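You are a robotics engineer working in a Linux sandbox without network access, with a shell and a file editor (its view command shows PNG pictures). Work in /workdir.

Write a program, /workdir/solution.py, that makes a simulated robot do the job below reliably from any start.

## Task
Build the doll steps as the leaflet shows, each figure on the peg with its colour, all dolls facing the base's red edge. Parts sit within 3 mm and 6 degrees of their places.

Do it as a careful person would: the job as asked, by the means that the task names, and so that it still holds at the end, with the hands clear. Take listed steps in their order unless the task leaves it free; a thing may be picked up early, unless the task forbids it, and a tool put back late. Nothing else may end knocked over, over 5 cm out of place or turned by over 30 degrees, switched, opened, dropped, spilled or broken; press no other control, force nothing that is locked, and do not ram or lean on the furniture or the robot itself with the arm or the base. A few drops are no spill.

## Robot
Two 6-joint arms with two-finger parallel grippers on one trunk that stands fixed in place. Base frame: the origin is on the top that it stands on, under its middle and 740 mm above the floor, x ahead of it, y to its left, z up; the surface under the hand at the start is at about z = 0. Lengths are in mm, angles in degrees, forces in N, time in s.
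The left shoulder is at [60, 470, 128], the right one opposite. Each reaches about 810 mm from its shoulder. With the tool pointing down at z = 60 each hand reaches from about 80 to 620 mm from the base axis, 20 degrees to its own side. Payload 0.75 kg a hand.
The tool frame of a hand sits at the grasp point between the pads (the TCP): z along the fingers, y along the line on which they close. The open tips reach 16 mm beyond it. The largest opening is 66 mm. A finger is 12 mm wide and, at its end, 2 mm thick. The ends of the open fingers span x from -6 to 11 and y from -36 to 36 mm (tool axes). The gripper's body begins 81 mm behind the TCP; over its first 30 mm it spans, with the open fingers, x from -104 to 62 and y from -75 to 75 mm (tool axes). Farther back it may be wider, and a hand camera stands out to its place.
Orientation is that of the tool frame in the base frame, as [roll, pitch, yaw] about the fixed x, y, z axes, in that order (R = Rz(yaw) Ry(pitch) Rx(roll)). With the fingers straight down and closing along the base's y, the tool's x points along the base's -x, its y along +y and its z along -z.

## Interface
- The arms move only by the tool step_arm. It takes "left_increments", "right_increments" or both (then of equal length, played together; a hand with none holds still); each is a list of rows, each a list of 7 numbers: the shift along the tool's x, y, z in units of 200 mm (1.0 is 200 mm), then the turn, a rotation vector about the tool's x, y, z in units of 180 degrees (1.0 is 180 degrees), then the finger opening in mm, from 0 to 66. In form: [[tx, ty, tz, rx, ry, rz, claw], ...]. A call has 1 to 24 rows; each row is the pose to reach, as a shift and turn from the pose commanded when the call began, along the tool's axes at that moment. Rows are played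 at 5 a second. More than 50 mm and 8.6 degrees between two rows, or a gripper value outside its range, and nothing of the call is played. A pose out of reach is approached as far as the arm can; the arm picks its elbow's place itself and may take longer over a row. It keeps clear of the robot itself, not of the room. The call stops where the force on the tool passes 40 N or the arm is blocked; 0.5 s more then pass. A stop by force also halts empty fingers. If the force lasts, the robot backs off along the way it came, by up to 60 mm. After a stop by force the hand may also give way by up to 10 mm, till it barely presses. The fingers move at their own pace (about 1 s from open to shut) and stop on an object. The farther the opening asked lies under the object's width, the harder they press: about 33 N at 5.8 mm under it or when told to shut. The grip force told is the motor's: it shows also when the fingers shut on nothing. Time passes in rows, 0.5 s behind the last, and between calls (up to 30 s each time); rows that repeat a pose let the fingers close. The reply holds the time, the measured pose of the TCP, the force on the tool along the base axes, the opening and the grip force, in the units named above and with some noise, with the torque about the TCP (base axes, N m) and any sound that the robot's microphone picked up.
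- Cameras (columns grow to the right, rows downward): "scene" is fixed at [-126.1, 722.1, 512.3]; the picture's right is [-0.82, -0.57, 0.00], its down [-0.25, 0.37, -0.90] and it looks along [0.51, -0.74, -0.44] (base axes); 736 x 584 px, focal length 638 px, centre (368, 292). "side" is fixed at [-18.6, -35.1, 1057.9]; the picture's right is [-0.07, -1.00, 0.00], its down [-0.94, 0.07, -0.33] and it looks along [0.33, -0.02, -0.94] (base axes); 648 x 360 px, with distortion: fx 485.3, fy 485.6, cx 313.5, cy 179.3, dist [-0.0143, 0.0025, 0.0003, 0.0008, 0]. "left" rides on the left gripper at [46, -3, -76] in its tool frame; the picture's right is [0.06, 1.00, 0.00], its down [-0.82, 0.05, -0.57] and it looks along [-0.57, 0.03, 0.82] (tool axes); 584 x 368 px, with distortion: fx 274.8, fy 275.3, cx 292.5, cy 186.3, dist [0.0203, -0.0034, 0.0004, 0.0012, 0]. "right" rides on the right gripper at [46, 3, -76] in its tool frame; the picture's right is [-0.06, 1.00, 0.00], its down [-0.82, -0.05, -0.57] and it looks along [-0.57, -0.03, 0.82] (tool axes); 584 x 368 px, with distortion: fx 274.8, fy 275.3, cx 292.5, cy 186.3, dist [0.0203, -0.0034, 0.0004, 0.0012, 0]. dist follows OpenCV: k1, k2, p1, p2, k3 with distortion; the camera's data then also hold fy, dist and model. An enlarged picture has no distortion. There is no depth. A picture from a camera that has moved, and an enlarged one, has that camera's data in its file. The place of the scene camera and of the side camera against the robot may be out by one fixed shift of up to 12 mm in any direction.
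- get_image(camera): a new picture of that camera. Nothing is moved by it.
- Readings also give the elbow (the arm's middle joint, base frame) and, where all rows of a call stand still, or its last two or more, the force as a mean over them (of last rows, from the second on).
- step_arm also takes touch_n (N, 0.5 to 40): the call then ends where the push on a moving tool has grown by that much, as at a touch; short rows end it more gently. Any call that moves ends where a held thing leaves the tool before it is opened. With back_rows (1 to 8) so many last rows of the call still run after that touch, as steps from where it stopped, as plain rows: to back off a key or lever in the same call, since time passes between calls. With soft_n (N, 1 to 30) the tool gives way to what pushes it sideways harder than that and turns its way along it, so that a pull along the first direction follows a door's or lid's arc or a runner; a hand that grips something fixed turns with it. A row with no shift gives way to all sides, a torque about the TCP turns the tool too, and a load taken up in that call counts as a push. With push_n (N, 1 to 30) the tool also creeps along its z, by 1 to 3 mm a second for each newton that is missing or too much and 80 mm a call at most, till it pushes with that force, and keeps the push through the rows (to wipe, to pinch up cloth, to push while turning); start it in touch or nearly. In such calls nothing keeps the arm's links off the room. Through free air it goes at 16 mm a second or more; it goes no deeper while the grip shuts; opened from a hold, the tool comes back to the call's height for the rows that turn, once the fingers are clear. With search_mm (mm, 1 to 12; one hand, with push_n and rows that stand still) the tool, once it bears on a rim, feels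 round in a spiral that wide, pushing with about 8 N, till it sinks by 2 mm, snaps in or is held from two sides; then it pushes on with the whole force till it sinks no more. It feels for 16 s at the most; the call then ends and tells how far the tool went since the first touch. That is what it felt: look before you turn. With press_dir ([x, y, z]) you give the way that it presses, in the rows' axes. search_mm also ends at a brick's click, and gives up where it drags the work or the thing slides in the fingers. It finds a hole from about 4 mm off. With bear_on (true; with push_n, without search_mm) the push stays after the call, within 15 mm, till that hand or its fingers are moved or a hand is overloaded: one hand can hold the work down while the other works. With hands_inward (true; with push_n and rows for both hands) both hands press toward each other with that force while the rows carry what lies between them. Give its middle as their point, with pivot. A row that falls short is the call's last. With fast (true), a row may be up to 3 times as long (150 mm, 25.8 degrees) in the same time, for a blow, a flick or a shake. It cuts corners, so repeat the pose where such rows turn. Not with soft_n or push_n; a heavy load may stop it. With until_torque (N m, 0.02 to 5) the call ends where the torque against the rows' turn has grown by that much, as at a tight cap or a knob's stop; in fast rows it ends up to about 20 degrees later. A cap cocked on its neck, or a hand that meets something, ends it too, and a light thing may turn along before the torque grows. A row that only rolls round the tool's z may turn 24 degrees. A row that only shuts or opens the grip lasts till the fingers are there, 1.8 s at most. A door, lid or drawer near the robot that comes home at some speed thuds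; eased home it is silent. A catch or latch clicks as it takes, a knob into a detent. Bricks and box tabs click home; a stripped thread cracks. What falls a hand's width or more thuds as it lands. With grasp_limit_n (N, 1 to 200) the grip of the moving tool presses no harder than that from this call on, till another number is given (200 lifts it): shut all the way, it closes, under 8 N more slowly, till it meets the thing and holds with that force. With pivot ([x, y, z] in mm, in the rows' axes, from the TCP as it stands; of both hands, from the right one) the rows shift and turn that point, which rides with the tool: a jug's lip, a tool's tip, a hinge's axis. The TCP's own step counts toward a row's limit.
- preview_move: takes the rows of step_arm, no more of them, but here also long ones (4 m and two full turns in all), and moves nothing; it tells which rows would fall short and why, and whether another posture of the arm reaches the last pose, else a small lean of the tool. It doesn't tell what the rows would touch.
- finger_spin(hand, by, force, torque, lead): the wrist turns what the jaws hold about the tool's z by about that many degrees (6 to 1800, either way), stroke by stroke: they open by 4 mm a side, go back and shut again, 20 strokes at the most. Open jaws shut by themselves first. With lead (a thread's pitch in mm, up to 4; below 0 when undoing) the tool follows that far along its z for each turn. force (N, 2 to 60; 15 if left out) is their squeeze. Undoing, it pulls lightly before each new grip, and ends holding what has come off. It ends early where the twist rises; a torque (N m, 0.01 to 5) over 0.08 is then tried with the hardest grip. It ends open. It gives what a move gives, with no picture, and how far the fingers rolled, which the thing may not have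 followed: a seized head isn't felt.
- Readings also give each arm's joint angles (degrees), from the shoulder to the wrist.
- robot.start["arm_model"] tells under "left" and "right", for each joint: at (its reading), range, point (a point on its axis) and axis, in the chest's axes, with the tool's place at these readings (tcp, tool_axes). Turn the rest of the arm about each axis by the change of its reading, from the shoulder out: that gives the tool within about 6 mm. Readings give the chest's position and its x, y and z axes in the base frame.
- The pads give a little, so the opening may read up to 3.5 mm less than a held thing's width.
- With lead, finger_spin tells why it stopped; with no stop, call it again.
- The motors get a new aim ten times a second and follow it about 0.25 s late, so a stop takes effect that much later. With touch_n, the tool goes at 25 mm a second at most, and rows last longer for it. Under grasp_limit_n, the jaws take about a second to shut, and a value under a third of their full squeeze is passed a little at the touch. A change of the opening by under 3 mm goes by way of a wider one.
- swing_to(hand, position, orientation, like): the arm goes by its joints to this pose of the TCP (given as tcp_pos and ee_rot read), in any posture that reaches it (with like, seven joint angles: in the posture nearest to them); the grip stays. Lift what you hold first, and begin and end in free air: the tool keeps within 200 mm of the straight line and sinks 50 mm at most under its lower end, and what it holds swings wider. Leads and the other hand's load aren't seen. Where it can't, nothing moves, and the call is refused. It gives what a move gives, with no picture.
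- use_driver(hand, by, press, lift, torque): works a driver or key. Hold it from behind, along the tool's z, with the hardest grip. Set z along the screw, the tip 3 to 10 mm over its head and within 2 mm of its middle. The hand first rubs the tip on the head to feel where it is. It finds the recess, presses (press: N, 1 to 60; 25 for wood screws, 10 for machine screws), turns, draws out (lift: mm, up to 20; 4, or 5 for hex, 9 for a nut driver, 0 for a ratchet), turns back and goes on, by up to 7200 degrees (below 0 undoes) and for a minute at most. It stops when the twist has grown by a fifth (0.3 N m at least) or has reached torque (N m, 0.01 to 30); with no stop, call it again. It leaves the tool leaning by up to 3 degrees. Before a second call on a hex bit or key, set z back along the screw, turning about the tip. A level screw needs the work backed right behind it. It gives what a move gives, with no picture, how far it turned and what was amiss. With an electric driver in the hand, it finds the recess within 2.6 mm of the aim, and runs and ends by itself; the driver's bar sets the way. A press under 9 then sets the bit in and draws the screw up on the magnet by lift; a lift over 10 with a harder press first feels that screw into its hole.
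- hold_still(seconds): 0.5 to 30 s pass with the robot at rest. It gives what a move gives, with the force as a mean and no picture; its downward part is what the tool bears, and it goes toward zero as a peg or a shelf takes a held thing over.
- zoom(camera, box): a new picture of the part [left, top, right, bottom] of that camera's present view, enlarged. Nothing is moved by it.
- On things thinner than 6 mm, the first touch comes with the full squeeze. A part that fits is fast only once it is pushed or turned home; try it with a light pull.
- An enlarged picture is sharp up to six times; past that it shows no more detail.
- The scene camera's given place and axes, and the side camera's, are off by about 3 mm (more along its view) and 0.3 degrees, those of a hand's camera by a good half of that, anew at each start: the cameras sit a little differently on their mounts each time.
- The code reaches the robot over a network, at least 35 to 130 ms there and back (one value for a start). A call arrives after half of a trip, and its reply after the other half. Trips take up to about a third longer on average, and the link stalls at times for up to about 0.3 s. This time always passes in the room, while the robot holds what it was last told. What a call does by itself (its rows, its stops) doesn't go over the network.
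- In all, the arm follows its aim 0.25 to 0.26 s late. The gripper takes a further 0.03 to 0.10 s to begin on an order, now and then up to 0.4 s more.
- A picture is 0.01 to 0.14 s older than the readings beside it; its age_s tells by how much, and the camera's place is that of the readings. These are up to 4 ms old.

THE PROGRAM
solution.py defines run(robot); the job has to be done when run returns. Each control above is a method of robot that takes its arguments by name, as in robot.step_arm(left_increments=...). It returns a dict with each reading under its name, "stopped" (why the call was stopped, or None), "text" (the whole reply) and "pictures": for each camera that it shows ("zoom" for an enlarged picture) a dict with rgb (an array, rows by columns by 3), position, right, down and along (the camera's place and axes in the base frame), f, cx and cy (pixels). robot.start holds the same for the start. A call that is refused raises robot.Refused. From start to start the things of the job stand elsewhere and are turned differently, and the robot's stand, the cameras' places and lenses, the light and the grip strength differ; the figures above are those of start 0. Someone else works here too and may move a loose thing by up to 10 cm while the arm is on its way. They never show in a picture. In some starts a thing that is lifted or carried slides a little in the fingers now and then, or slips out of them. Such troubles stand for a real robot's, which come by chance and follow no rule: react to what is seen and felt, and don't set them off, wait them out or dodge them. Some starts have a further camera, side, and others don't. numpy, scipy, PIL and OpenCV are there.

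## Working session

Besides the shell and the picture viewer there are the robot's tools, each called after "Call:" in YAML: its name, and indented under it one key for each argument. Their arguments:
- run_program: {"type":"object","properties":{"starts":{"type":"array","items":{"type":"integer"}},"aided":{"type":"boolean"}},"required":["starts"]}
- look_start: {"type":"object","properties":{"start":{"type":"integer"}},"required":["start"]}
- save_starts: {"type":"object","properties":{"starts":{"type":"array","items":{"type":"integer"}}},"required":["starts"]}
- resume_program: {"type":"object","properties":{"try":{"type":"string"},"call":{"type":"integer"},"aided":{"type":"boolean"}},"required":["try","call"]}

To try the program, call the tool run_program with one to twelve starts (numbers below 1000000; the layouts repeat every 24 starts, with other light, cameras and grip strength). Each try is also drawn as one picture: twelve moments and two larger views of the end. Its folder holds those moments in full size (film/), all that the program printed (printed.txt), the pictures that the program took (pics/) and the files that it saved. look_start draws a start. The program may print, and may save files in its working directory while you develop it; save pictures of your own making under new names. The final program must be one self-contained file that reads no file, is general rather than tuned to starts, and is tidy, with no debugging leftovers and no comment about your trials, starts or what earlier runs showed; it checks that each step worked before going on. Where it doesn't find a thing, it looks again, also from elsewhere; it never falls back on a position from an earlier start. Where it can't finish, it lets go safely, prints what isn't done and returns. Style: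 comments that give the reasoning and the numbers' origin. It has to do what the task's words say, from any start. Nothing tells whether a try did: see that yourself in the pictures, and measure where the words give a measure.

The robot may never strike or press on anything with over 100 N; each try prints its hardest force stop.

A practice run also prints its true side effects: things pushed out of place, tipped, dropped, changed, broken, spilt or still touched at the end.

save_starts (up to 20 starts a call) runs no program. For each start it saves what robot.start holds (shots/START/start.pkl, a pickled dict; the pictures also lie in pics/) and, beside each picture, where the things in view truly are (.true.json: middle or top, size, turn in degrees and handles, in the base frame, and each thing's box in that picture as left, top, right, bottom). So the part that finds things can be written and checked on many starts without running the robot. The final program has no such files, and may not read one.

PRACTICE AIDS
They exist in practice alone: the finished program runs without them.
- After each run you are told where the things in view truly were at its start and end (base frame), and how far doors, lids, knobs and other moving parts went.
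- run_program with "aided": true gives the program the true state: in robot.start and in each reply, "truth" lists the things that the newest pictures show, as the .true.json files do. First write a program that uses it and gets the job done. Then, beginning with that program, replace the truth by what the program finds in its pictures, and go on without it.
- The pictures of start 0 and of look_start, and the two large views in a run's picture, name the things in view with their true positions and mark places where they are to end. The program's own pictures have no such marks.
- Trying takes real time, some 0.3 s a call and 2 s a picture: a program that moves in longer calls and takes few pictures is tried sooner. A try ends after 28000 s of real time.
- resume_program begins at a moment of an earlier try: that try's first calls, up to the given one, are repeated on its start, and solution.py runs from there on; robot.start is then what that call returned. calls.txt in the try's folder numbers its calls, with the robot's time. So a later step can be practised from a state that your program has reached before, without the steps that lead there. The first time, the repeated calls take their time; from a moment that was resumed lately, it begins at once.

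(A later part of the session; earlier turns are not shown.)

View /workdir/runs/012_start22/film.png

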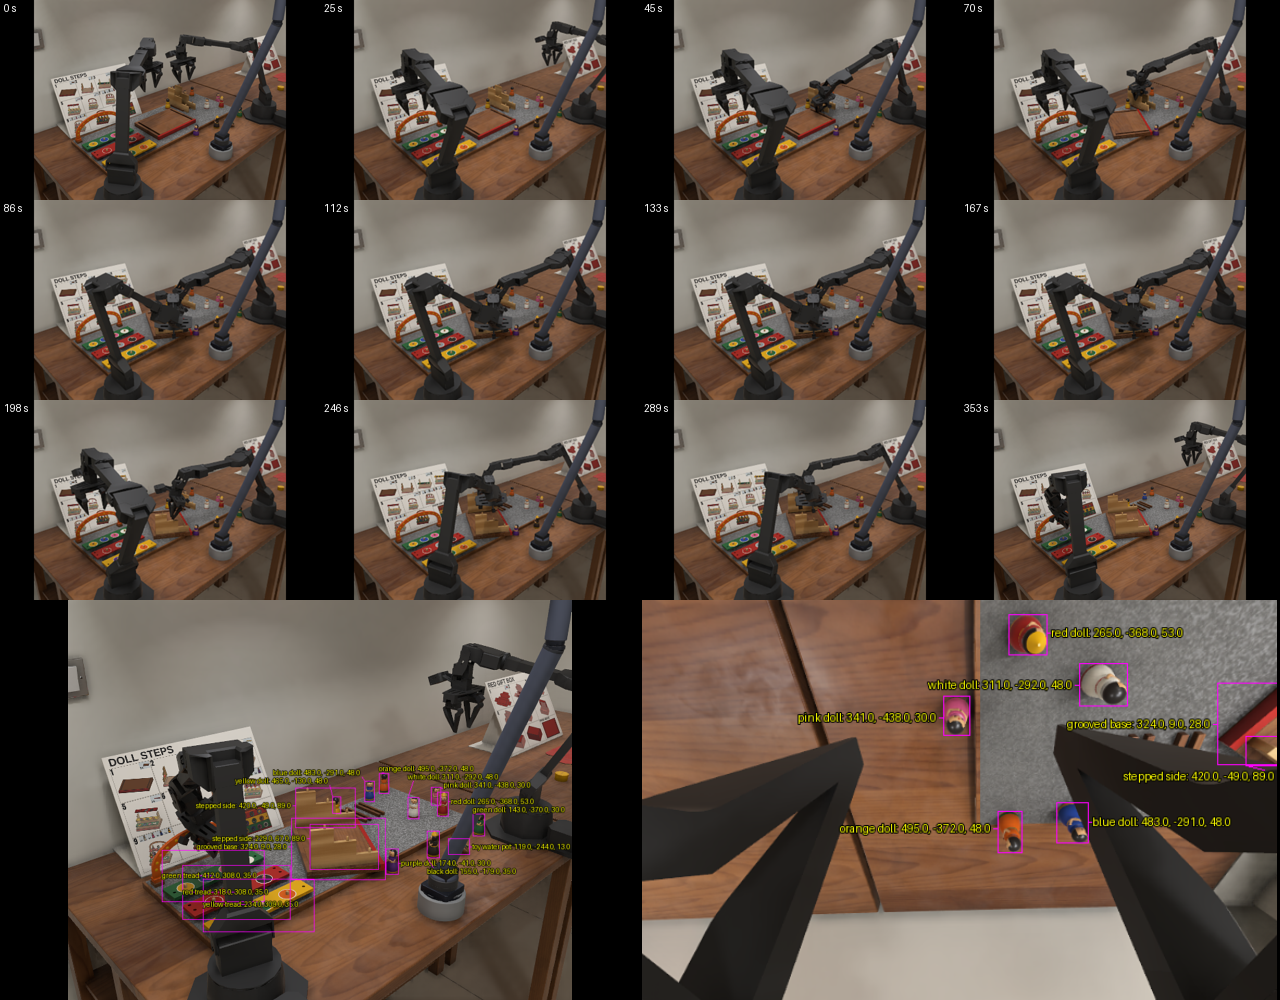

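```bash
cd /workdir; ls; wc -l src/* tools/*; cat src/a_math.py src/b_shape.py
```

```text
pics
runs
shots
solution.py
src
src_old
start0
tools
view
      0 src/__pycache__
     95 src/a_math.py
    193 src/b_shape.py
    162 src/c_arm.py
    215 src/d_sight.py
     96 src/e_parts.py
    103 src/f_eyes.py
    208 src/g_bench.py
     78 src/i_hands.py
      0 tools/__pycache__
     43 tools/ba.py
     15 tools/bp.py
     25 tools/cal.py
     21 tools/cal2.py
     15 tools/col2.py
     15 tools/col3.py
     24 tools/colours.py
     27 tools/cover.py
     15 tools/dev.py
     11 tools/dry.py
      7 tools/ex.py
    109 tools/ex1.py
     15 tools/fakerobot.py
     21 tools/feas.py
     29 tools/kin.py
     12 tools/leaf.py
     17 tools/leaf2.py
     15 tools/mont.py
     12 tools/ortho.py
     50 tools/pmodel.py
     30 tools/replay.py
      4 tools/sv.py
      8 tools/sv2.py
      8 tools/sv3.py
     11 tools/t1.py
     13 tools/t2.py
     10 tools/t3.py
     10 tools/t4.py
     10 tools/truths.py
     18 tools/truths2.py
     44 tools/util.py
     65 tools/xp.py
   1879 total
from functools import cached_property
from itertools import product

import cv2
import numpy as np
from scipy.linalg import block_diag
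from scipy.ndimage import gaussian_filter1d
from scipy.spatial.distance import cdist
from scipy.spatial.transform import Rotation

cv2.setNumThreads(1)
import sys; TRACE = lambda *a: sys.modules["dev"].trace(*a) if "dev" in sys.modules else None

# --------------------------------------------------------------------------------------
# Poses: 4 x 4 matrices, lengths in mm, angles in radians (DEG converts).
# --------------------------------------------------------------------------------------
DEG = np.pi / 180


def rot_x(a):
    c, s = np.cos(a), np.sin(a)
    return np.array([[1.0, 0, 0], [0, c, -s], [0, s, c]])


def rot_y(a):
    c, s = np.cos(a), np.sin(a)
    return np.array([[c, 0, s], [0, 1.0, 0], [-s, 0, c]])


def rot_z(a):
    c, s = np.cos(a), np.sin(a)
    return np.array([[c, -s, 0], [s, c, 0], [0, 0, 1.0]])


def pose(R=None, p=(0, 0, 0)):
    T = np.eye(4)
    if R is not None:
        T[:3, :3] = R
    T[:3, 3] = p
    return T


def shift(x=0.0, y=0.0, z=0.0):
    return pose(None, (x, y, z))


def flat(x, y, z, yaw):
    """The pose of something that stands level."""
    return pose(rot_z(yaw), (x, y, z))


def inv(T):
    return pose(T[:3, :3].T, -T[:3, :3].T @ T[:3, 3])


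def apply(T, points):
    return np.asarray(points, float) @ T[:3, :3].T + T[:3, 3]


def small(x):
    """Six numbers (shift, rotation vector) as a pose."""
    return pose(cv2.Rodrigues(np.array(x[3:6], float))[0], x[:3])


def six(T):
    """The inverse of small()."""
    return np.r_[T[:3, 3], Rotation.from_matrix(T[:3, :3]).as_rotvec()]


def between(A, B, share):
    """The pose at that share of the straight way from A to B."""
    return A @ small(six(inv(A) @ B) * share)


def gap(A, B):
    """How far two poses lie apart, as (mm, degrees)."""
    x = six(inv(A) @ B)
    return np.linalg.norm(x[:3]), np.linalg.norm(x[3:]) / DEG


def yaw_of(T):
    return np.arctan2(T[1, 0] - T[0, 1], T[0, 0] + T[1, 1])


def wrap(a):
    return (a + np.pi) % (2 * np.pi) - np.pi


def unit(v):
    return v / (np.linalg.norm(v, axis=-1, keepdims=True) + 1e-12)


def spread(mm, degrees):
    """Six standard deviations, for shifts along and turns about x, y and z."""
    return np.r_[np.broadcast_to(mm, 3), np.broadcast_to(degrees, 3) * DEG].astype(float)
from a_math import *

# --------------------------------------------------------------------------------------
# Shapes: unions of boxes and upright cone sections. One model serves to predict the edges
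# that a camera sees, to tell what hides what, and to keep the hands clear.
# --------------------------------------------------------------------------------------
(NOTHING, WOOD, PALE, FELT, RED, GREEN, YELLOW, ORANGE, WHITE, PINK, BLUE, PURPLE, BLACK, GREY,
 SKIN, BROWN, HEAD, HOLE) = range(18)


class Shape:
    def __init__(self):
        self.boxes, self.cones = [], []

    def box(self, paint, xs, ys, zs, frame=np.eye(4)):
        ends = np.array([xs, ys, zs], float)
        self.boxes.append((paint, frame @ shift(*ends.mean(1)), abs(ends[:, 1] - ends[:, 0]) / 2))
        return self

    def lathe(self, x, y, profile):
        """A turned solid. Each (z, radius, paint) begins a section that ends at the next."""
        for (z0, r0, paint), (z1, r1, _) in zip(profile, profile[1:]):
            if z1 > z0:
                self.cones.append((paint, x, y, z0, z1, r0, r1))
        return self

    def disc(self, paint, x, y, z0, z1, radius):
        return self.lathe(x, y, [(z0, radius, paint), (z1, radius, paint)])

    def done(self):
        """Tabulates the solids, and points 1 mm apart along all their edges."""
        self.paint = np.array([b[0] for b in self.boxes] + [c[0] for c in self.cones], int)
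        self.R = np.array([b[1][:3, :3] for b in self.boxes]).reshape(-1, 3, 3)
        self.middle = np.array([b[1][:3, 3] for b in self.boxes]).reshape(-1, 3)
        self.half = np.array([b[2] for b in self.boxes]).reshape(-1, 3)
        self.cone = np.array([c[1:] for c in self.cones], float).reshape(-1, 6).T
        points, along = [], []
        for _, T, half in self.boxes:
            for axis in range(3):
                n = int(2 * half[axis] + 0.63)
                for a, b in ((1, 1), (1, -1), (-1, 1), (-1, -1)):
                    p = np.tile(np.roll([0, a, b], axis) * half, (n, 1))
                    p[:, axis] = ((np.arange(n) + 0.5) / n * 2 - 1) * half[axis]
                    points.append(apply(T, p))
                    along.append(np.tile(T[:3, axis], (n, 1)))
        rims = {(x, y, z, r) for _, x, y, z0, z1, r0, r1 in self.cones for z, r in ((z0, r0), (z1, r1))}
        for x, y, z, r in sorted(rims):
            a = np.linspace(0, 2 * np.pi, int(6.3 * r + 0.63), endpoint=False)
            points.append(np.c_[x + r * np.cos(a), y + r * np.sin(a), np.full(len(a), z)])
            along.append(np.c_[-np.sin(a), np.cos(a), 0 * a])
        self.points, self.along = np.vstack(points), np.vstack(along)
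        self.lo, self.hi = self.points.min(0), self.points.max(0)
        self.centre, self.radius = (self.lo + self.hi) / 2, np.linalg.norm(self.hi - self.lo) / 2
        return self

    @cached_property
    def skin(self):
        """Random points on the surface, with their paints and normals, as seen from all round."""
        rng, found = np.random.default_rng(0), []
        for eye in self.centre + 2000 * unit(rng.normal(size=(40, 3))):
            rays = unit(rng.uniform(self.lo, self.hi, (150, 3)) - eye)
            t, paint, normal = self.cast(eye, rays)
            found.append(np.c_[eye + t[:, None] * rays, paint, normal][np.isfinite(t)])
        found = rng.permutation(np.vstack(found))
        return found[:, :3], found[:, 3].astype(int), found[:, 4:]

    @cached_property
    def balls(self):
        """The surface as small balls (x, y, z, radius), close enough that no doll fits between."""
        points = np.vstack([self.points, self.skin[0]])
        points = points[np.unique(np.floor(points / (11 if self.radius < 50 else 17)), axis=0, return_index=True)[1]]
        return np.c_[points, np.zeros(len(points))]

    def edges(self, eye):
        """Edge points and their directions, with the cones' outlines as seen from the eye."""
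        x, y, z0, z1, r0, r1 = self.cone
        points, along = [self.points], [self.along]
        slope = (r1 - r0) / (z1 - z0)
        cosine = (r0 + slope * (eye[2] - z0)) / (np.hypot(eye[0] - x, eye[1] - y) + 1e-9)
        length = np.hypot(z1 - z0, r1 - r0)
        for i in np.flatnonzero((abs(cosine) < 1) & (length > 0.9)):
            n = int(length[i] + 0.63)
            t = (np.arange(n)[:, None] + 0.5) / n
            for sign in (1, -1):
                a = np.arctan2(eye[1] - y[i], eye[0] - x[i]) + sign * np.arccos(cosine[i])
                p = np.array([x[i] + r0[i] * np.cos(a), y[i] + r0[i] * np.sin(a), z0[i]])
                q = np.array([x[i] + r1[i] * np.cos(a), y[i] + r1[i] * np.sin(a), z1[i]])
                points.append(p + t * (q - p))
                along.append(np.tile((q - p) / length[i], (n, 1)))
        return np.vstack(points), np.vstack(along)

    def cast(self, eye, rays):
        """Where rays from the eye first hit: distance (inf if not), paint, surface normal."""
        hits, rows = [], np.arange(len(rays))
        with np.errstate(divide="ignore", invalid="ignore"):
            if self.boxes:
                o = np.einsum("mji,mj->im", self.R, eye - self.middle)
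                d = [rays @ self.R[:, :, k].T + 1e-12 for k in range(3)]
                enter = [(-np.sign(d[k]) * self.half[:, k] - o[k]) / d[k] for k in range(3)]
                leave = [enter[k] + 2 * self.half[:, k] / abs(d[k]) for k in range(3)]
                t = np.maximum(np.maximum(enter[0], enter[1]), enter[2])
                hits.append(np.where((t > 0) & (t <= np.minimum(np.minimum(leave[0], leave[1]), leave[2])),
                                     t, np.inf))
            if self.cones:
                x, y, z0, z1, r0, r1 = self.cone
                slope = (r1 - r0) / (z1 - z0)
                ox, oy, radius = eye[0] - x, eye[1] - y, r0 + slope * (eye[2] - z0)
                dx, dy, dz = rays[:, :1], rays[:, 1:2], rays[:, 2:] + 1e-12
                a = dx * dx + dy * dy - (slope * dz) ** 2
                b = ox * dx + oy * dy - radius * slope * dz
                wall = (-b - np.sqrt(b * b - a * (ox * ox + oy * oy - radius * radius))) / a
                z = eye[2] + wall * dz
                wall = np.where((z >= z0) & (z <= z1) & (wall > 0), wall, np.inf)
                lid = (np.where(dz < 0, z1, z0) - eye[2]) / dz
                inside = (ox + lid * dx) ** 2 + (oy + lid * dy) ** 2 <= np.where(dz < 0, r1, r0) ** 2
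                lid = np.where(inside & (lid > 0), lid, np.inf)
                hits.append(np.minimum(wall, lid))
        hits = np.hstack(hits)
        first = hits.argmin(1)
        t = hits[rows, first]
        normal = np.zeros((len(rays), 3))
        i = np.flatnonzero(np.isfinite(t) & (first < len(self.boxes)))
        if len(i):
            normal[i] = self.R[first[i], :, np.argmax([e[i, first[i]] for e in enter], 0)]
        i = np.flatnonzero(np.isfinite(t) & (first >= len(self.boxes)))
        if len(i):
            c = first[i] - len(self.boxes)
            out = unit(eye[:2] + t[i, None] * rays[i, :2] - np.c_[x[c], y[c]])
            normal[i] = np.where((lid[i, c] < wall[i, c])[:, None], [0, 0, 1.0], unit(np.c_[out, -slope[c]]))
        normal *= -np.sign(np.sum(normal * rays, 1, keepdims=True))
        return t, np.where(np.isfinite(t), self.paint[first], NOTHING), normal

    def distance(self, points):
        """The distance of each point from the shape, below zero inside it."""
        parts = []
        if self.boxes:
            offset = np.einsum("mji,mj->im", self.R, self.middle)
            d = [abs(points @ self.R[:, :, k].T - offset[k]) - self.half[:, k] for k in range(3)]
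            parts.append(np.sqrt(sum(np.maximum(e, 0) ** 2 for e in d))
                         + np.minimum(np.maximum(np.maximum(d[0], d[1]), d[2]), 0))
        if self.cones:
            x, y, z0, z1, r0, r1 = self.cone
            z = points[:, 2:]
            radius = r0 + (r1 - r0) * np.clip((z - z0) / (z1 - z0), 0, 1)
            dr = np.hypot(points[:, :1] - x, points[:, 1:2] - y) - radius
            dz = np.maximum(z0 - z, z - z1)
            parts.append(np.hypot(np.maximum(dr, 0), np.maximum(dz, 0)) + np.minimum(np.maximum(dr, dz), 0))
        return np.hstack(parts).min(1)


class Body:
    """A shape that rides on its parent; local is its pose in the parent's frame."""

    def __init__(self, name, shape, local, parent=None):
        self.name, self.shape, self.local, self.parent = name, shape, local, parent

    @property
    def T(self):
        return self.local if self.parent is None else self.parent.T @ self.local

    def put(self, T, parent):
        self.local, self.parent = inv(parent.T) @ T, parent

    def rides_on(self, other):
        return self is other or (self.parent is not None and self.parent.rides_on(other))

    def doubt(self, frame, mm, degrees):
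        """The square root of a pose covariance, from spreads along and about the frame's axes."""
        T = inv(self.T) @ frame
        R = T[:3, :3]
        return np.block([[R, np.cross(T[:3, 3], R.T).T], [np.zeros((3, 3)), R]]) * spread(mm, degrees)

    def level_doubt(self, mm, degrees, sink=0.0, lean=0.0):
        """doubt() for a thing that may have slid and turned on what it rests on."""
        return self.doubt(shift(*apply(self.T, self.shape.centre)), (mm, mm, sink), (lean, lean, degrees))


def cast(bodies, eye, rays):
    """Shape.cast over many bodies, with unit rays in the base frame."""
    t, paint, normal = np.full(len(rays), np.inf), np.zeros(len(rays), int), np.zeros((len(rays), 3))
    for body in bodies:
        T = body.T
        R = T[:3, :3]
        o, d = R.T @ (eye - T[:3, 3]), rays @ R + 1e-12
        a, b = (body.shape.lo - 0.5 - o) / d, (body.shape.hi + 0.5 - o) / d
        enter, leave = np.minimum(a, b).max(1), np.maximum(a, b).min(1)
        i = np.flatnonzero((enter < leave) & (leave > 0) & (enter < t))
        if len(i):
            ti, pi, ni = body.shape.cast(o, d[i])
            nearer = ti < t[i]
            i = i[nearer]
            t[i], paint[i], normal[i] = ti[nearer], pi[nearer], ni[nearer] @ R.T
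    return t, paint, normalwc: src/__pycache__: Is a directory
wc: tools/__pycache__: Is a directory
```

```bash
cd /workdir; cat src/c_arm.py src/d_sight.py
```

```text
from b_shape import *

# --------------------------------------------------------------------------------------
# The arms. Link lengths and joint ranges are those of robot.start["arm_model"]; the
# ranges are drawn in by a few degrees, so that the soft joints never lean on a stop.
# --------------------------------------------------------------------------------------
UPPER, BEND, FORE, HAND = np.hypot(300, 59.55), np.arctan2(59.55, 300), 300.0, 199.7
LOWEST = np.array([-170, -100, 22, -170, 12, -170]) * DEG
HIGHEST = np.array([170, 67, 165, 170, 123, 170]) * DEG
OPEN = 66.0
# What may be wrong between the readings and the camera: six joint zeros, the camera's
# seat, the joints' give under their load (per N m), and the seat of the whole arm.
ARM_SPREAD = np.r_[np.full(6, 3 * DEG), spread(1.5, 0.2), np.array([0, 0.3, 0.5, 1, 1, 1]) * DEG,
                   spread(1.5, 0.2)]
# A joint comes to rest at its aim plus its sag, and short of that by its friction.
SAG = np.array([0, 0.75, 0.85, 0, 0, 0]) * DEG
FRICTION = np.array([0.15, 0.7, 0.6, 0.35, 0.35, 0.35]) * DEG
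# The hand as balls (x, y, z, radius) in the tool frame; a finger's y counts from its pad.
FINGER = np.array([(x, r, z, r) for z, r, xs in (
    (14.5, 1.5, (-2, 3, 8)), (8, 2.7, (-3.5, 3, 9.5)), (-1, 4.5, (-4.5, 3, 10.5)), (-13, 6.7, (-6, 12)),
    (-27, 9.5, (-8.5, 14.5)), (-45, 12.5, (-12, 18)), (-65, 12.5, (-9, 15))) for x in xs])
PALM = np.array([(x, y, -91, 17) for x in (-9, 19) for y in (-61, -37, -12, 12, 37, 61)]
                + [(50, 0, -86, 17)] + [(x, 0, -124, 29) for x in (-40, -65, -91)]
                + [(0, 0, z, 42) for z in (-135, -170, -205)], float)


class Trouble(Exception):
    """A step did not go as planned; the caller looks again and tries anew."""


def read_pose(reply, name):
    turn = Rotation.from_euler("xyz", reply[name + "_ee_rot"], degrees=True)
    return pose(turn.as_matrix(), reply[name + "_tcp_pos"])


def hand_balls(width):
    finger = FINGER + [0, width / 2, 0, 0]
    return np.vstack([finger, finger * [1, -1, 1, 1], PALM])


class Arm:
    """One arm. q holds the joints as read and aim the joints as last commanded.

    hand is the tool frame as a Body: where the readings put it once the arm's errors are
    allowed for, corrected by rest, what the latest picture showed beyond that.
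    """

    def __init__(self, robot, name):
        self.robot, self.name = robot, name
        self.shoulder = np.array([60, 470.0 if name == "left" else -470.0, 128])
        self.errors, self.rest = np.zeros(len(ARM_SPREAD)), np.eye(4)
        self.lag = np.array([SAG + FRICTION, SAG - FRICTION])
        self.hand, self.held, self.grip = Body(name, None, np.eye(4)), None, OPEN
        self.take(robot.start)
        self.aim = self.q

    def take(self, reply):
        self.reading = read_pose(reply, self.name)
        self.q = self.joints(self.reading)
        self.width = reply[self.name + "_grip_width"]
        self.force = np.array(reply[self.name + "_contact_force"])
        self.hand.local = self.tool(self.q)
        return reply

    def links(self, q):
        """The frames of the upper arm at the shoulder, the forearm at the elbow, and the tool."""
        waist = rot_z(q[0])
        upper = pose(waist @ rot_y(q[1] + BEND), self.shoulder)
        fore = pose(waist @ rot_y(q[1] + q[2]), self.shoulder + UPPER * upper[:3, 2])
        R = fore[:3, :3] @ rot_z(q[3]) @ rot_y(q[4]) @ rot_z(q[5])
        return upper, fore, pose(R, fore[:3, 3] + FORE * fore[:3, 2] + HAND * R[:, 2])

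    def joints(self, T):
        """The joints that read as this pose, elbow up; out of reach, the arm is stretched."""
        w = T[:3, 3] - HAND * T[:3, 2] - self.shoulder
        bend = np.arccos(np.clip((w @ w - UPPER ** 2 - FORE ** 2) / (2 * UPPER * FORE), -1, 1))
        lean = np.arctan2(np.hypot(w[0], w[1]), w[2]) - np.arctan2(FORE * np.sin(bend), UPPER + FORE * np.cos(bend))
        waist = np.arctan2(w[1], w[0])
        M = (rot_z(waist) @ rot_y(lean + bend)).T @ T[:3, :3]
        return np.array([waist, lean - BEND, bend + BEND, np.arctan2(M[1, 2], M[0, 2]),
                         np.arccos(np.clip(M[2, 2], -1, 1)), np.arctan2(M[2, 1], -M[2, 0])])

    def load(self, q):
        """The weight's torque on each joint in N m, for links of 0.8, 0.7 and 0.9 kg."""
        upper, fore, tool = self.links(q)
        elbow, wrist = fore[:3, 3], tool[:3, 3] - HAND * tool[:3, 2]
        hand = 0.9 * (tool[:3, :3] @ [-8, 0, 75.0])
        at_elbow = hand + 1.25 * (wrist - elbow)
        at_shoulder = at_elbow + 2.0 * (elbow - self.shoulder)
        pitch = fore[:3, :3] @ rot_z(q[3])[:, 1]
        pairs = ((upper[:, 1], at_shoulder), (fore[:, 1], at_elbow), (fore[:, 2], hand), (pitch, hand),
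                 (tool[:, 2], hand))
        return 9.81e-3 * np.array([0] + [axis[1] * m[0] - axis[0] * m[1] for axis, m in pairs])

    def seat(self, errors):
        return shift(*self.shoulder) @ small(errors[18:24]) @ shift(*-self.shoulder)

    def true(self, q, errors):
        """Where the fingers are at these readings, if the arm has these errors."""
        return self.seat(errors) @ self.links(q + errors[:6] + errors[12:18] * self.load(q))[2]

    def tool(self, q):
        return self.true(q, self.errors) @ self.rest

    def solve(self, T, spare=0.0):
        """The readings that put the fingers at T; None unless each joint has spare degrees left."""
        e = self.errors
        real = self.joints(inv(self.seat(e)) @ T @ inv(self.rest))
        q = real - e[:6]
        if np.any(q < LOWEST - 0.1) or np.any(q > HIGHEST + 0.1) or real[2] < BEND + 5 * DEG:
            return None
        for _ in range(2):
            q = real - e[:6] - e[12:18] * self.load(q)
        return q if np.all((q > LOWEST + spare * DEG) & (q < HIGHEST - spare * DEG)) else None

    def balls(self, q, width):
        """Balls (x, y, z, radius) round the hand, the forearm and the upper arm."""
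        upper, fore, _ = self.links(q + self.errors[:6])
        hand = hand_balls(width)
        along = np.array([[0, 0, z] for z in (50, 100, 150, 200, 250, 300)])
        links = np.vstack([apply(fore, along - [0, 0, 50]), apply(upper, along[2:])])
        return np.vstack([np.c_[apply(self.tool(q), hand[:, :3]), hand[:, 3]], np.c_[links, np.full(10, 42)]])

    def play(self, aims, grip=None):
        """Sends joint aims as rows of poses, each relative to the command before the call."""
        self.grip = self.grip if grip is None else float(np.clip(grip, 0, OPEN))
        steps = []
        for a, b in zip([self.aim, *aims], aims):
            # A row may move 50 mm and turn 8.6 degrees.
            mm, degrees = gap(self.links(a)[2], self.links(b)[2])
            steps += list(np.linspace(a, b, int(max(mm / 46, degrees / 8)) + 2)[1:])
        for first in range(0, len(steps), 24):
            origin, part = inv(self.links(self.aim)[2]), steps[first:first + 24]
            rows = [[*(six(origin @ self.links(q)[2]) / np.repeat([200, np.pi], 3)).tolist(), self.grip]
                    for q in part]
            reply = self.take(self.robot.step_arm(**{self.name + "_increments": rows}))
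            self.aim = part[-1]
            if reply["stopped"]:
                self.sync()
                raise Trouble(f"the {self.name} arm stopped: {reply['stopped']}")

    def sync(self):
        """After a stop the robot's command is unknown; a swing to where the arm is sets it anew."""
        self.aim = self.q - SAG
        T = self.links(self.aim)[2]
        self.take(self.robot.swing_to(
            hand=self.name, position=T[:3, 3].tolist(),
            orientation=Rotation.from_matrix(T[:3, :3]).as_euler("xyz", degrees=True).tolist()))

    def follow(self, path, grip=None, learn=0.0):
        """Takes the joints through these readings, aiming past each by its sag and friction.

        A joint that is to stay is aimed at the middle of its friction, so that it sticks.
        learn is the share of the final miss that goes into the lags; in contact it must be 0.
        """
        aims, way = [], np.zeros(6)
        for last, q in zip([self.q, *path], path):
            way = np.where(abs(q - last) > 0.002 * DEG, np.sign(q - last), way)
            aims.append(q - self.lag.mean(0) + way * (self.lag[0] - self.lag[1]) / 2)
        self.play(aims, grip)
        miss = np.clip(self.q - path[-1], -0.5 * DEG, 0.5 * DEG)
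        self.lag += learn * miss * np.array([way < 0, way > 0])
from b_shape import *


class View:
    """One picture. mount is the camera's pose on the hand, a Body, that carries it."""

    def __init__(self, picture, hand, mount):
        self.rgb = np.asarray(picture["rgb"], np.float32)
        self.f, self.c = picture["f"], np.array([picture["cx"], picture["cy"]]) - 0.5
        self.size = np.array(self.rgb.shape[1::-1])
        self.hand, self.mount = hand, mount
        self.free = np.ones(self.rgb.shape[:2], bool)

    @property
    def camera(self):
        return self.hand.T @ self.mount

    def hide(self, points):
        """Leaves the outline of these points (camera frame) out of every search."""
        outline = np.clip(self.project(points), -5000, 5000)
        mask = self.free.astype(np.uint8)
        cv2.fillConvexPoly(mask, cv2.convexHull(np.rint(outline).astype(np.int32)), 0)
        self.free = mask > 0

    def project(self, X):
        """Points in the camera's frame to pixels."""
        return self.f * X[..., :2] / np.maximum(X[..., 2:], 1e-6) + self.c

    def rays(self, pixels):
        xy = (pixels - self.c) / self.f
        return unit(np.concatenate([xy, np.ones_like(xy[..., :1])], -1))

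    def usable(self, pixels):
        at = np.rint(np.clip(pixels, 0, self.size - 1)).astype(int)
        return np.all((pixels > 1) & (pixels < self.size - 2), -1) & self.free[at[..., 1], at[..., 0]]

    def sample(self, pixels):
        return cv2.remap(self.rgb, pixels.astype(np.float32), None, cv2.INTER_LINEAR,
                         borderMode=cv2.BORDER_REPLICATE)


def chroma(rgb):
    """Colour without brightness: red against green, and yellow against blue."""
    r, g, b = rgb[..., 0], rgb[..., 1], rgb[..., 2]
    return np.stack([r - g, (r + g - 2 * b) / 1.732], -1) / (np.maximum(np.maximum(r, g), b) + 20)[..., None]


COLOURS = np.zeros((18, 3)) + 128
COLOURS[[WOOD, PALE, RED, GREEN, YELLOW, ORANGE, PINK, BLUE, PURPLE, SKIN, BROWN]] = [
    (170, 115, 80), (200, 155, 90), (190, 38, 42), (40, 125, 65), (225, 180, 40), (205, 88, 24),
    (225, 105, 165), (45, 80, 185), (100, 45, 150), (220, 175, 135), (110, 65, 35)]
TINT = chroma(COLOURS)


def likeness(rgb, paint):
    """From 0 to 1, whether a colour can be that paint. Gloss pales a paint but keeps its hue."""
    seen, tint = chroma(rgb), TINT[paint]
    strength = np.clip(np.sum(seen * tint, -1) / (np.sum(tint * tint, -1) + 1e-9), 0.6, 1.2)
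    miss = np.sum((seen - strength[..., None] * tint) ** 2, -1)
    return np.where((paint == NOTHING) | (paint >= HEAD), 0.8, 0.1 + 0.9 * np.exp(-miss / (2 * 0.13 ** 2)))


def visible_edges(view, body, scene, spacing):
    """The body's edge points that should show in the view, about spacing pixels apart.

    Gives the points (body frame), their pixels, the edge's normal in the picture, and the
    paints behind and ahead along that normal.
    """
    camera = view.camera
    to_camera = inv(camera) @ body.T
    points, along = body.shape.edges(inv(to_camera)[:3, 3])
    X = apply(to_camera, points)
    pixels = view.project(X)
    run = view.project(X + 0.1 * along @ to_camera[:3, :3].T) - pixels
    # The golden ratio thins the points evenly, however long an edge looks.
    keep = (np.arange(len(X)) * 0.618034 % 1 < np.linalg.norm(run, axis=1) * 10 / spacing)
    keep &= (X[:, 2] > 15) & view.usable(pixels)
    points, pixels, depth = points[keep], pixels[keep], np.linalg.norm(X[keep], axis=1)
    normal = unit(run[keep][:, ::-1] * [1, -1])
    # Four rays across the edge: it has to be in front, part two different surfaces, and
    # have no other edge within two pixels that would blur into it.
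    across = pixels + np.array([-1.4, -0.3, 0.3, 1.4])[:, None, None] * normal
    t, paint, face = cast(scene, camera[:3, 3], view.rays(across.reshape(-1, 2)) @ camera[:3, :3].T)
    t, paint, face = np.minimum(t, 1e4).reshape(4, -1), paint.reshape(4, -1), face.reshape(4, -1, 3)

    def alike(a, b, step):
        smooth = (np.sum(face[a] * face[b], 1) > 0.75) & (abs(t[a] - t[b]) < step * depth / view.f)
        return (paint[a] == paint[b]) & (smooth | (paint[a] == NOTHING))

    good = abs(np.minimum(t[1], t[2]) - depth) < 0.5 + 4 * depth / view.f
    good &= ~alike(1, 2, 8) & alike(0, 1, 20) & alike(2, 3, 20)
    return points[good], pixels[good], normal[good], paint[1, good], paint[2, good]


def edge_peaks(view, pixels, normal, behind, ahead, reach):
    """For each edge point, the weight of a real edge at each half pixel along its normal."""
    offsets = np.arange(-2 * reach - 4, 2 * reach + 5) / 2
    line = pixels[:, None] + offsets[:, None] * normal[:, None]
    sideways = (normal[:, ::-1] * [1, -1])[:, None]
    # The mean of five parallel lines quiets the grain of the felt and of the camera.
    rgb = sum(view.sample(line + k * sideways) for k in (-2.4, -1.2, 0, 1.2, 2.4)) / 5
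    change = np.linalg.norm(rgb[:, 4:] - rgb[:, :-4], axis=2)
    top = (change[:, 1:-1] > change[:, :-2]) & (change[:, 1:-1] >= change[:, 2:])
    i, j = np.nonzero(top & view.usable(line[:, 3:-3]))
    j = j + 1
    low, mid, high = change[i, j - 1], change[i, j], change[i, j + 1]
    where = j + 0.5 * (low - high) / (low - 2 * mid + high)
    first, second = rgb[i, np.maximum(j - 2, 0)], rgb[i, np.minimum(j + 6, len(offsets) - 1)]
    contrast = mid / (np.linalg.norm(first + second, axis=1) / 2 + 40)
    weight = contrast ** 3 / (contrast ** 3 + 0.15 ** 3)
    weight *= likeness(first, behind[i]) * likeness(second, ahead[i])
    # Where a line crosses many edges, finding one of them says little.
    weight /= np.maximum(np.bincount(i, weight, len(pixels)) / (1 + reach / 15), 1)[i]
    table = np.zeros((2,) + change.shape)
    table[0, i, j], table[1, i, j] = weight, weight * (where / 2 - reach - 1)
    return table


def best_match(table, J, start, sigma, tries, rng):
    """The change of the unknowns (in units of their spread) that lays the edges on the peaks.

    J gives each edge point's shift in pixels per unit. From several random guesses, each
    point is drawn to the peaks near it, with "near" narrowing from round to round.
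    """
    count, width = table.shape[1:]
    rows, reach = np.arange(count), (width - 1) / 4
    x = np.vstack([np.zeros(len(start)), rng.normal(size=(tries - 1, len(start))) - start])
    outer = (J[:, :, None] * J[:, None, :]).reshape(count, -1)
    for blur in sigma:
        mass, moment = gaussian_filter1d(table, 2 * blur, axis=2, mode="constant") * (5 * blur)
        # Neighbouring points share their errors (light, blur), so each counts for less.
        trust = 1 / (4 * blur * blur)
        for _ in range(3):
            moved = x @ J.T
            at = np.clip(np.rint(2 * (moved + reach)).astype(int), 0, width - 1)
            near = mass[rows, at] * (abs(moved) < reach + 1)
            weight = trust * near / (near + 0.15)
            target = moment[rows, at] / (mass[rows, at] + 1e-9)
            H = (weight @ outer).reshape(-1, len(start), len(start)) + np.eye(len(start))
            x = np.linalg.solve(H, ((weight * target) @ J - start)[..., None])[..., 0]
        score = np.log1p(near / 0.15).sum(1) - np.sum((x + start) ** 2, 1)
        order = np.argsort(-score)[:max(6, len(x) // 2)]
        x, H, near = x[order], H[order], near[order]
    return x[0], H[0], near[0]


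class Fit:
    """How well the pictures bore the model out: for each body, seen is the number of its edge
    points that should show and support the share of them found."""

    def __init__(self, tracked, owner, near, state, root, covariance):
        self.seen = {b: int(np.sum(owner == k)) for k, b in enumerate(tracked)}
        self.support = {b: np.sum(near[owner == k] > 0.15) / max(self.seen[b], 1) for k, b in enumerate(tracked)}
        self.found = np.sum(near > 0.15) / (len(near) + 10)
        self.score = np.log1p(near / 0.15).sum() - state @ state
        self.change = (root @ state).reshape(-1, 6)
        self.covariance = root @ covariance @ root.T

    def shows(self, body, points=20, share=0.55):
        return self.seen.get(body, 0) >= points and self.support[body] >= share


def fit(views, free, tracked, scene, wide=True):
    """Moves the free bodies, and all that rides on them, till the tracked ones' edges match.

    free gives each body's doubt(); the hands that carry the cameras may be among them.
    The scene holds whatever can hide an edge.
    """
    rng = np.random.default_rng(0)
    start = [b.local for b in free]
    root = block_diag(*free.values())
    root = root[:, root.any(0)]
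    state = np.zeros(root.shape[1])
    for stage in range(0 if wide else 1, 4):
        found, rows, owner = [], [], []
        for view in views:
            camera = view.camera
            for k, body in enumerate(tracked):
                if not in_sight(view, body):
                    continue
                points, pixels, normal, *paints = visible_edges(view, body, scene, 6 if stage else 9)
                if not len(points):
                    continue
                X = apply(inv(camera) @ body.T, points)
                pull = np.c_[normal, -np.sum(normal * X[:, :2], 1) / X[:, 2]] * view.f / X[:, 2:]
                J = np.zeros((len(X), len(root)))
                for n, node in enumerate(free):
                    sign = body.rides_on(node) - view.hand.rides_on(node)
                    if sign:
                        to_node = inv(node.T) @ camera
                        g = pull @ to_node[:3, :3].T
                        J[:, 6 * n:6 * n + 6] = sign * np.c_[g, np.cross(apply(to_node, X), g)]
                found.append((view, pixels, normal, *paints))
                rows.append(J @ root)
                owner += [k] * len(X)
        near, H = np.zeros(0), np.eye(len(state))
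        if not found:
            break
        J = np.vstack(rows)
        doubt = np.percentile(np.linalg.norm(J, axis=1), 85)
        reach = int(np.clip(2.5 * doubt, 5, 70)) if stage == 0 else (int(np.clip(doubt, 5, 9)), 4, 3)[stage - 1]
        table = np.concatenate([edge_peaks(*f, reach) for f in found], 1)
        blurs = [b for b in (12, 7, 4, 2.4, 1.4, 0.8) if b <= max(reach / 3, 0.8)]
        step, H, near = best_match(table, J, state, blurs, (48, 1, 1, 1)[stage], rng)
        state += step
        for body, local, change in zip(free, start, (root @ state).reshape(-1, 6)):
            body.local = local @ small(change)
    return Fit(tracked, np.array(owner, int), near, state, root, np.linalg.inv(H))


def in_sight(view, body):
    X = apply(inv(view.camera) @ body.T, body.shape.centre)
    margin = body.shape.radius * 1.6
    return np.all((X[:2] > -view.c / view.f * X[2] - margin)
                  & (X[:2] < (view.size - view.c) / view.f * X[2] + margin))
```

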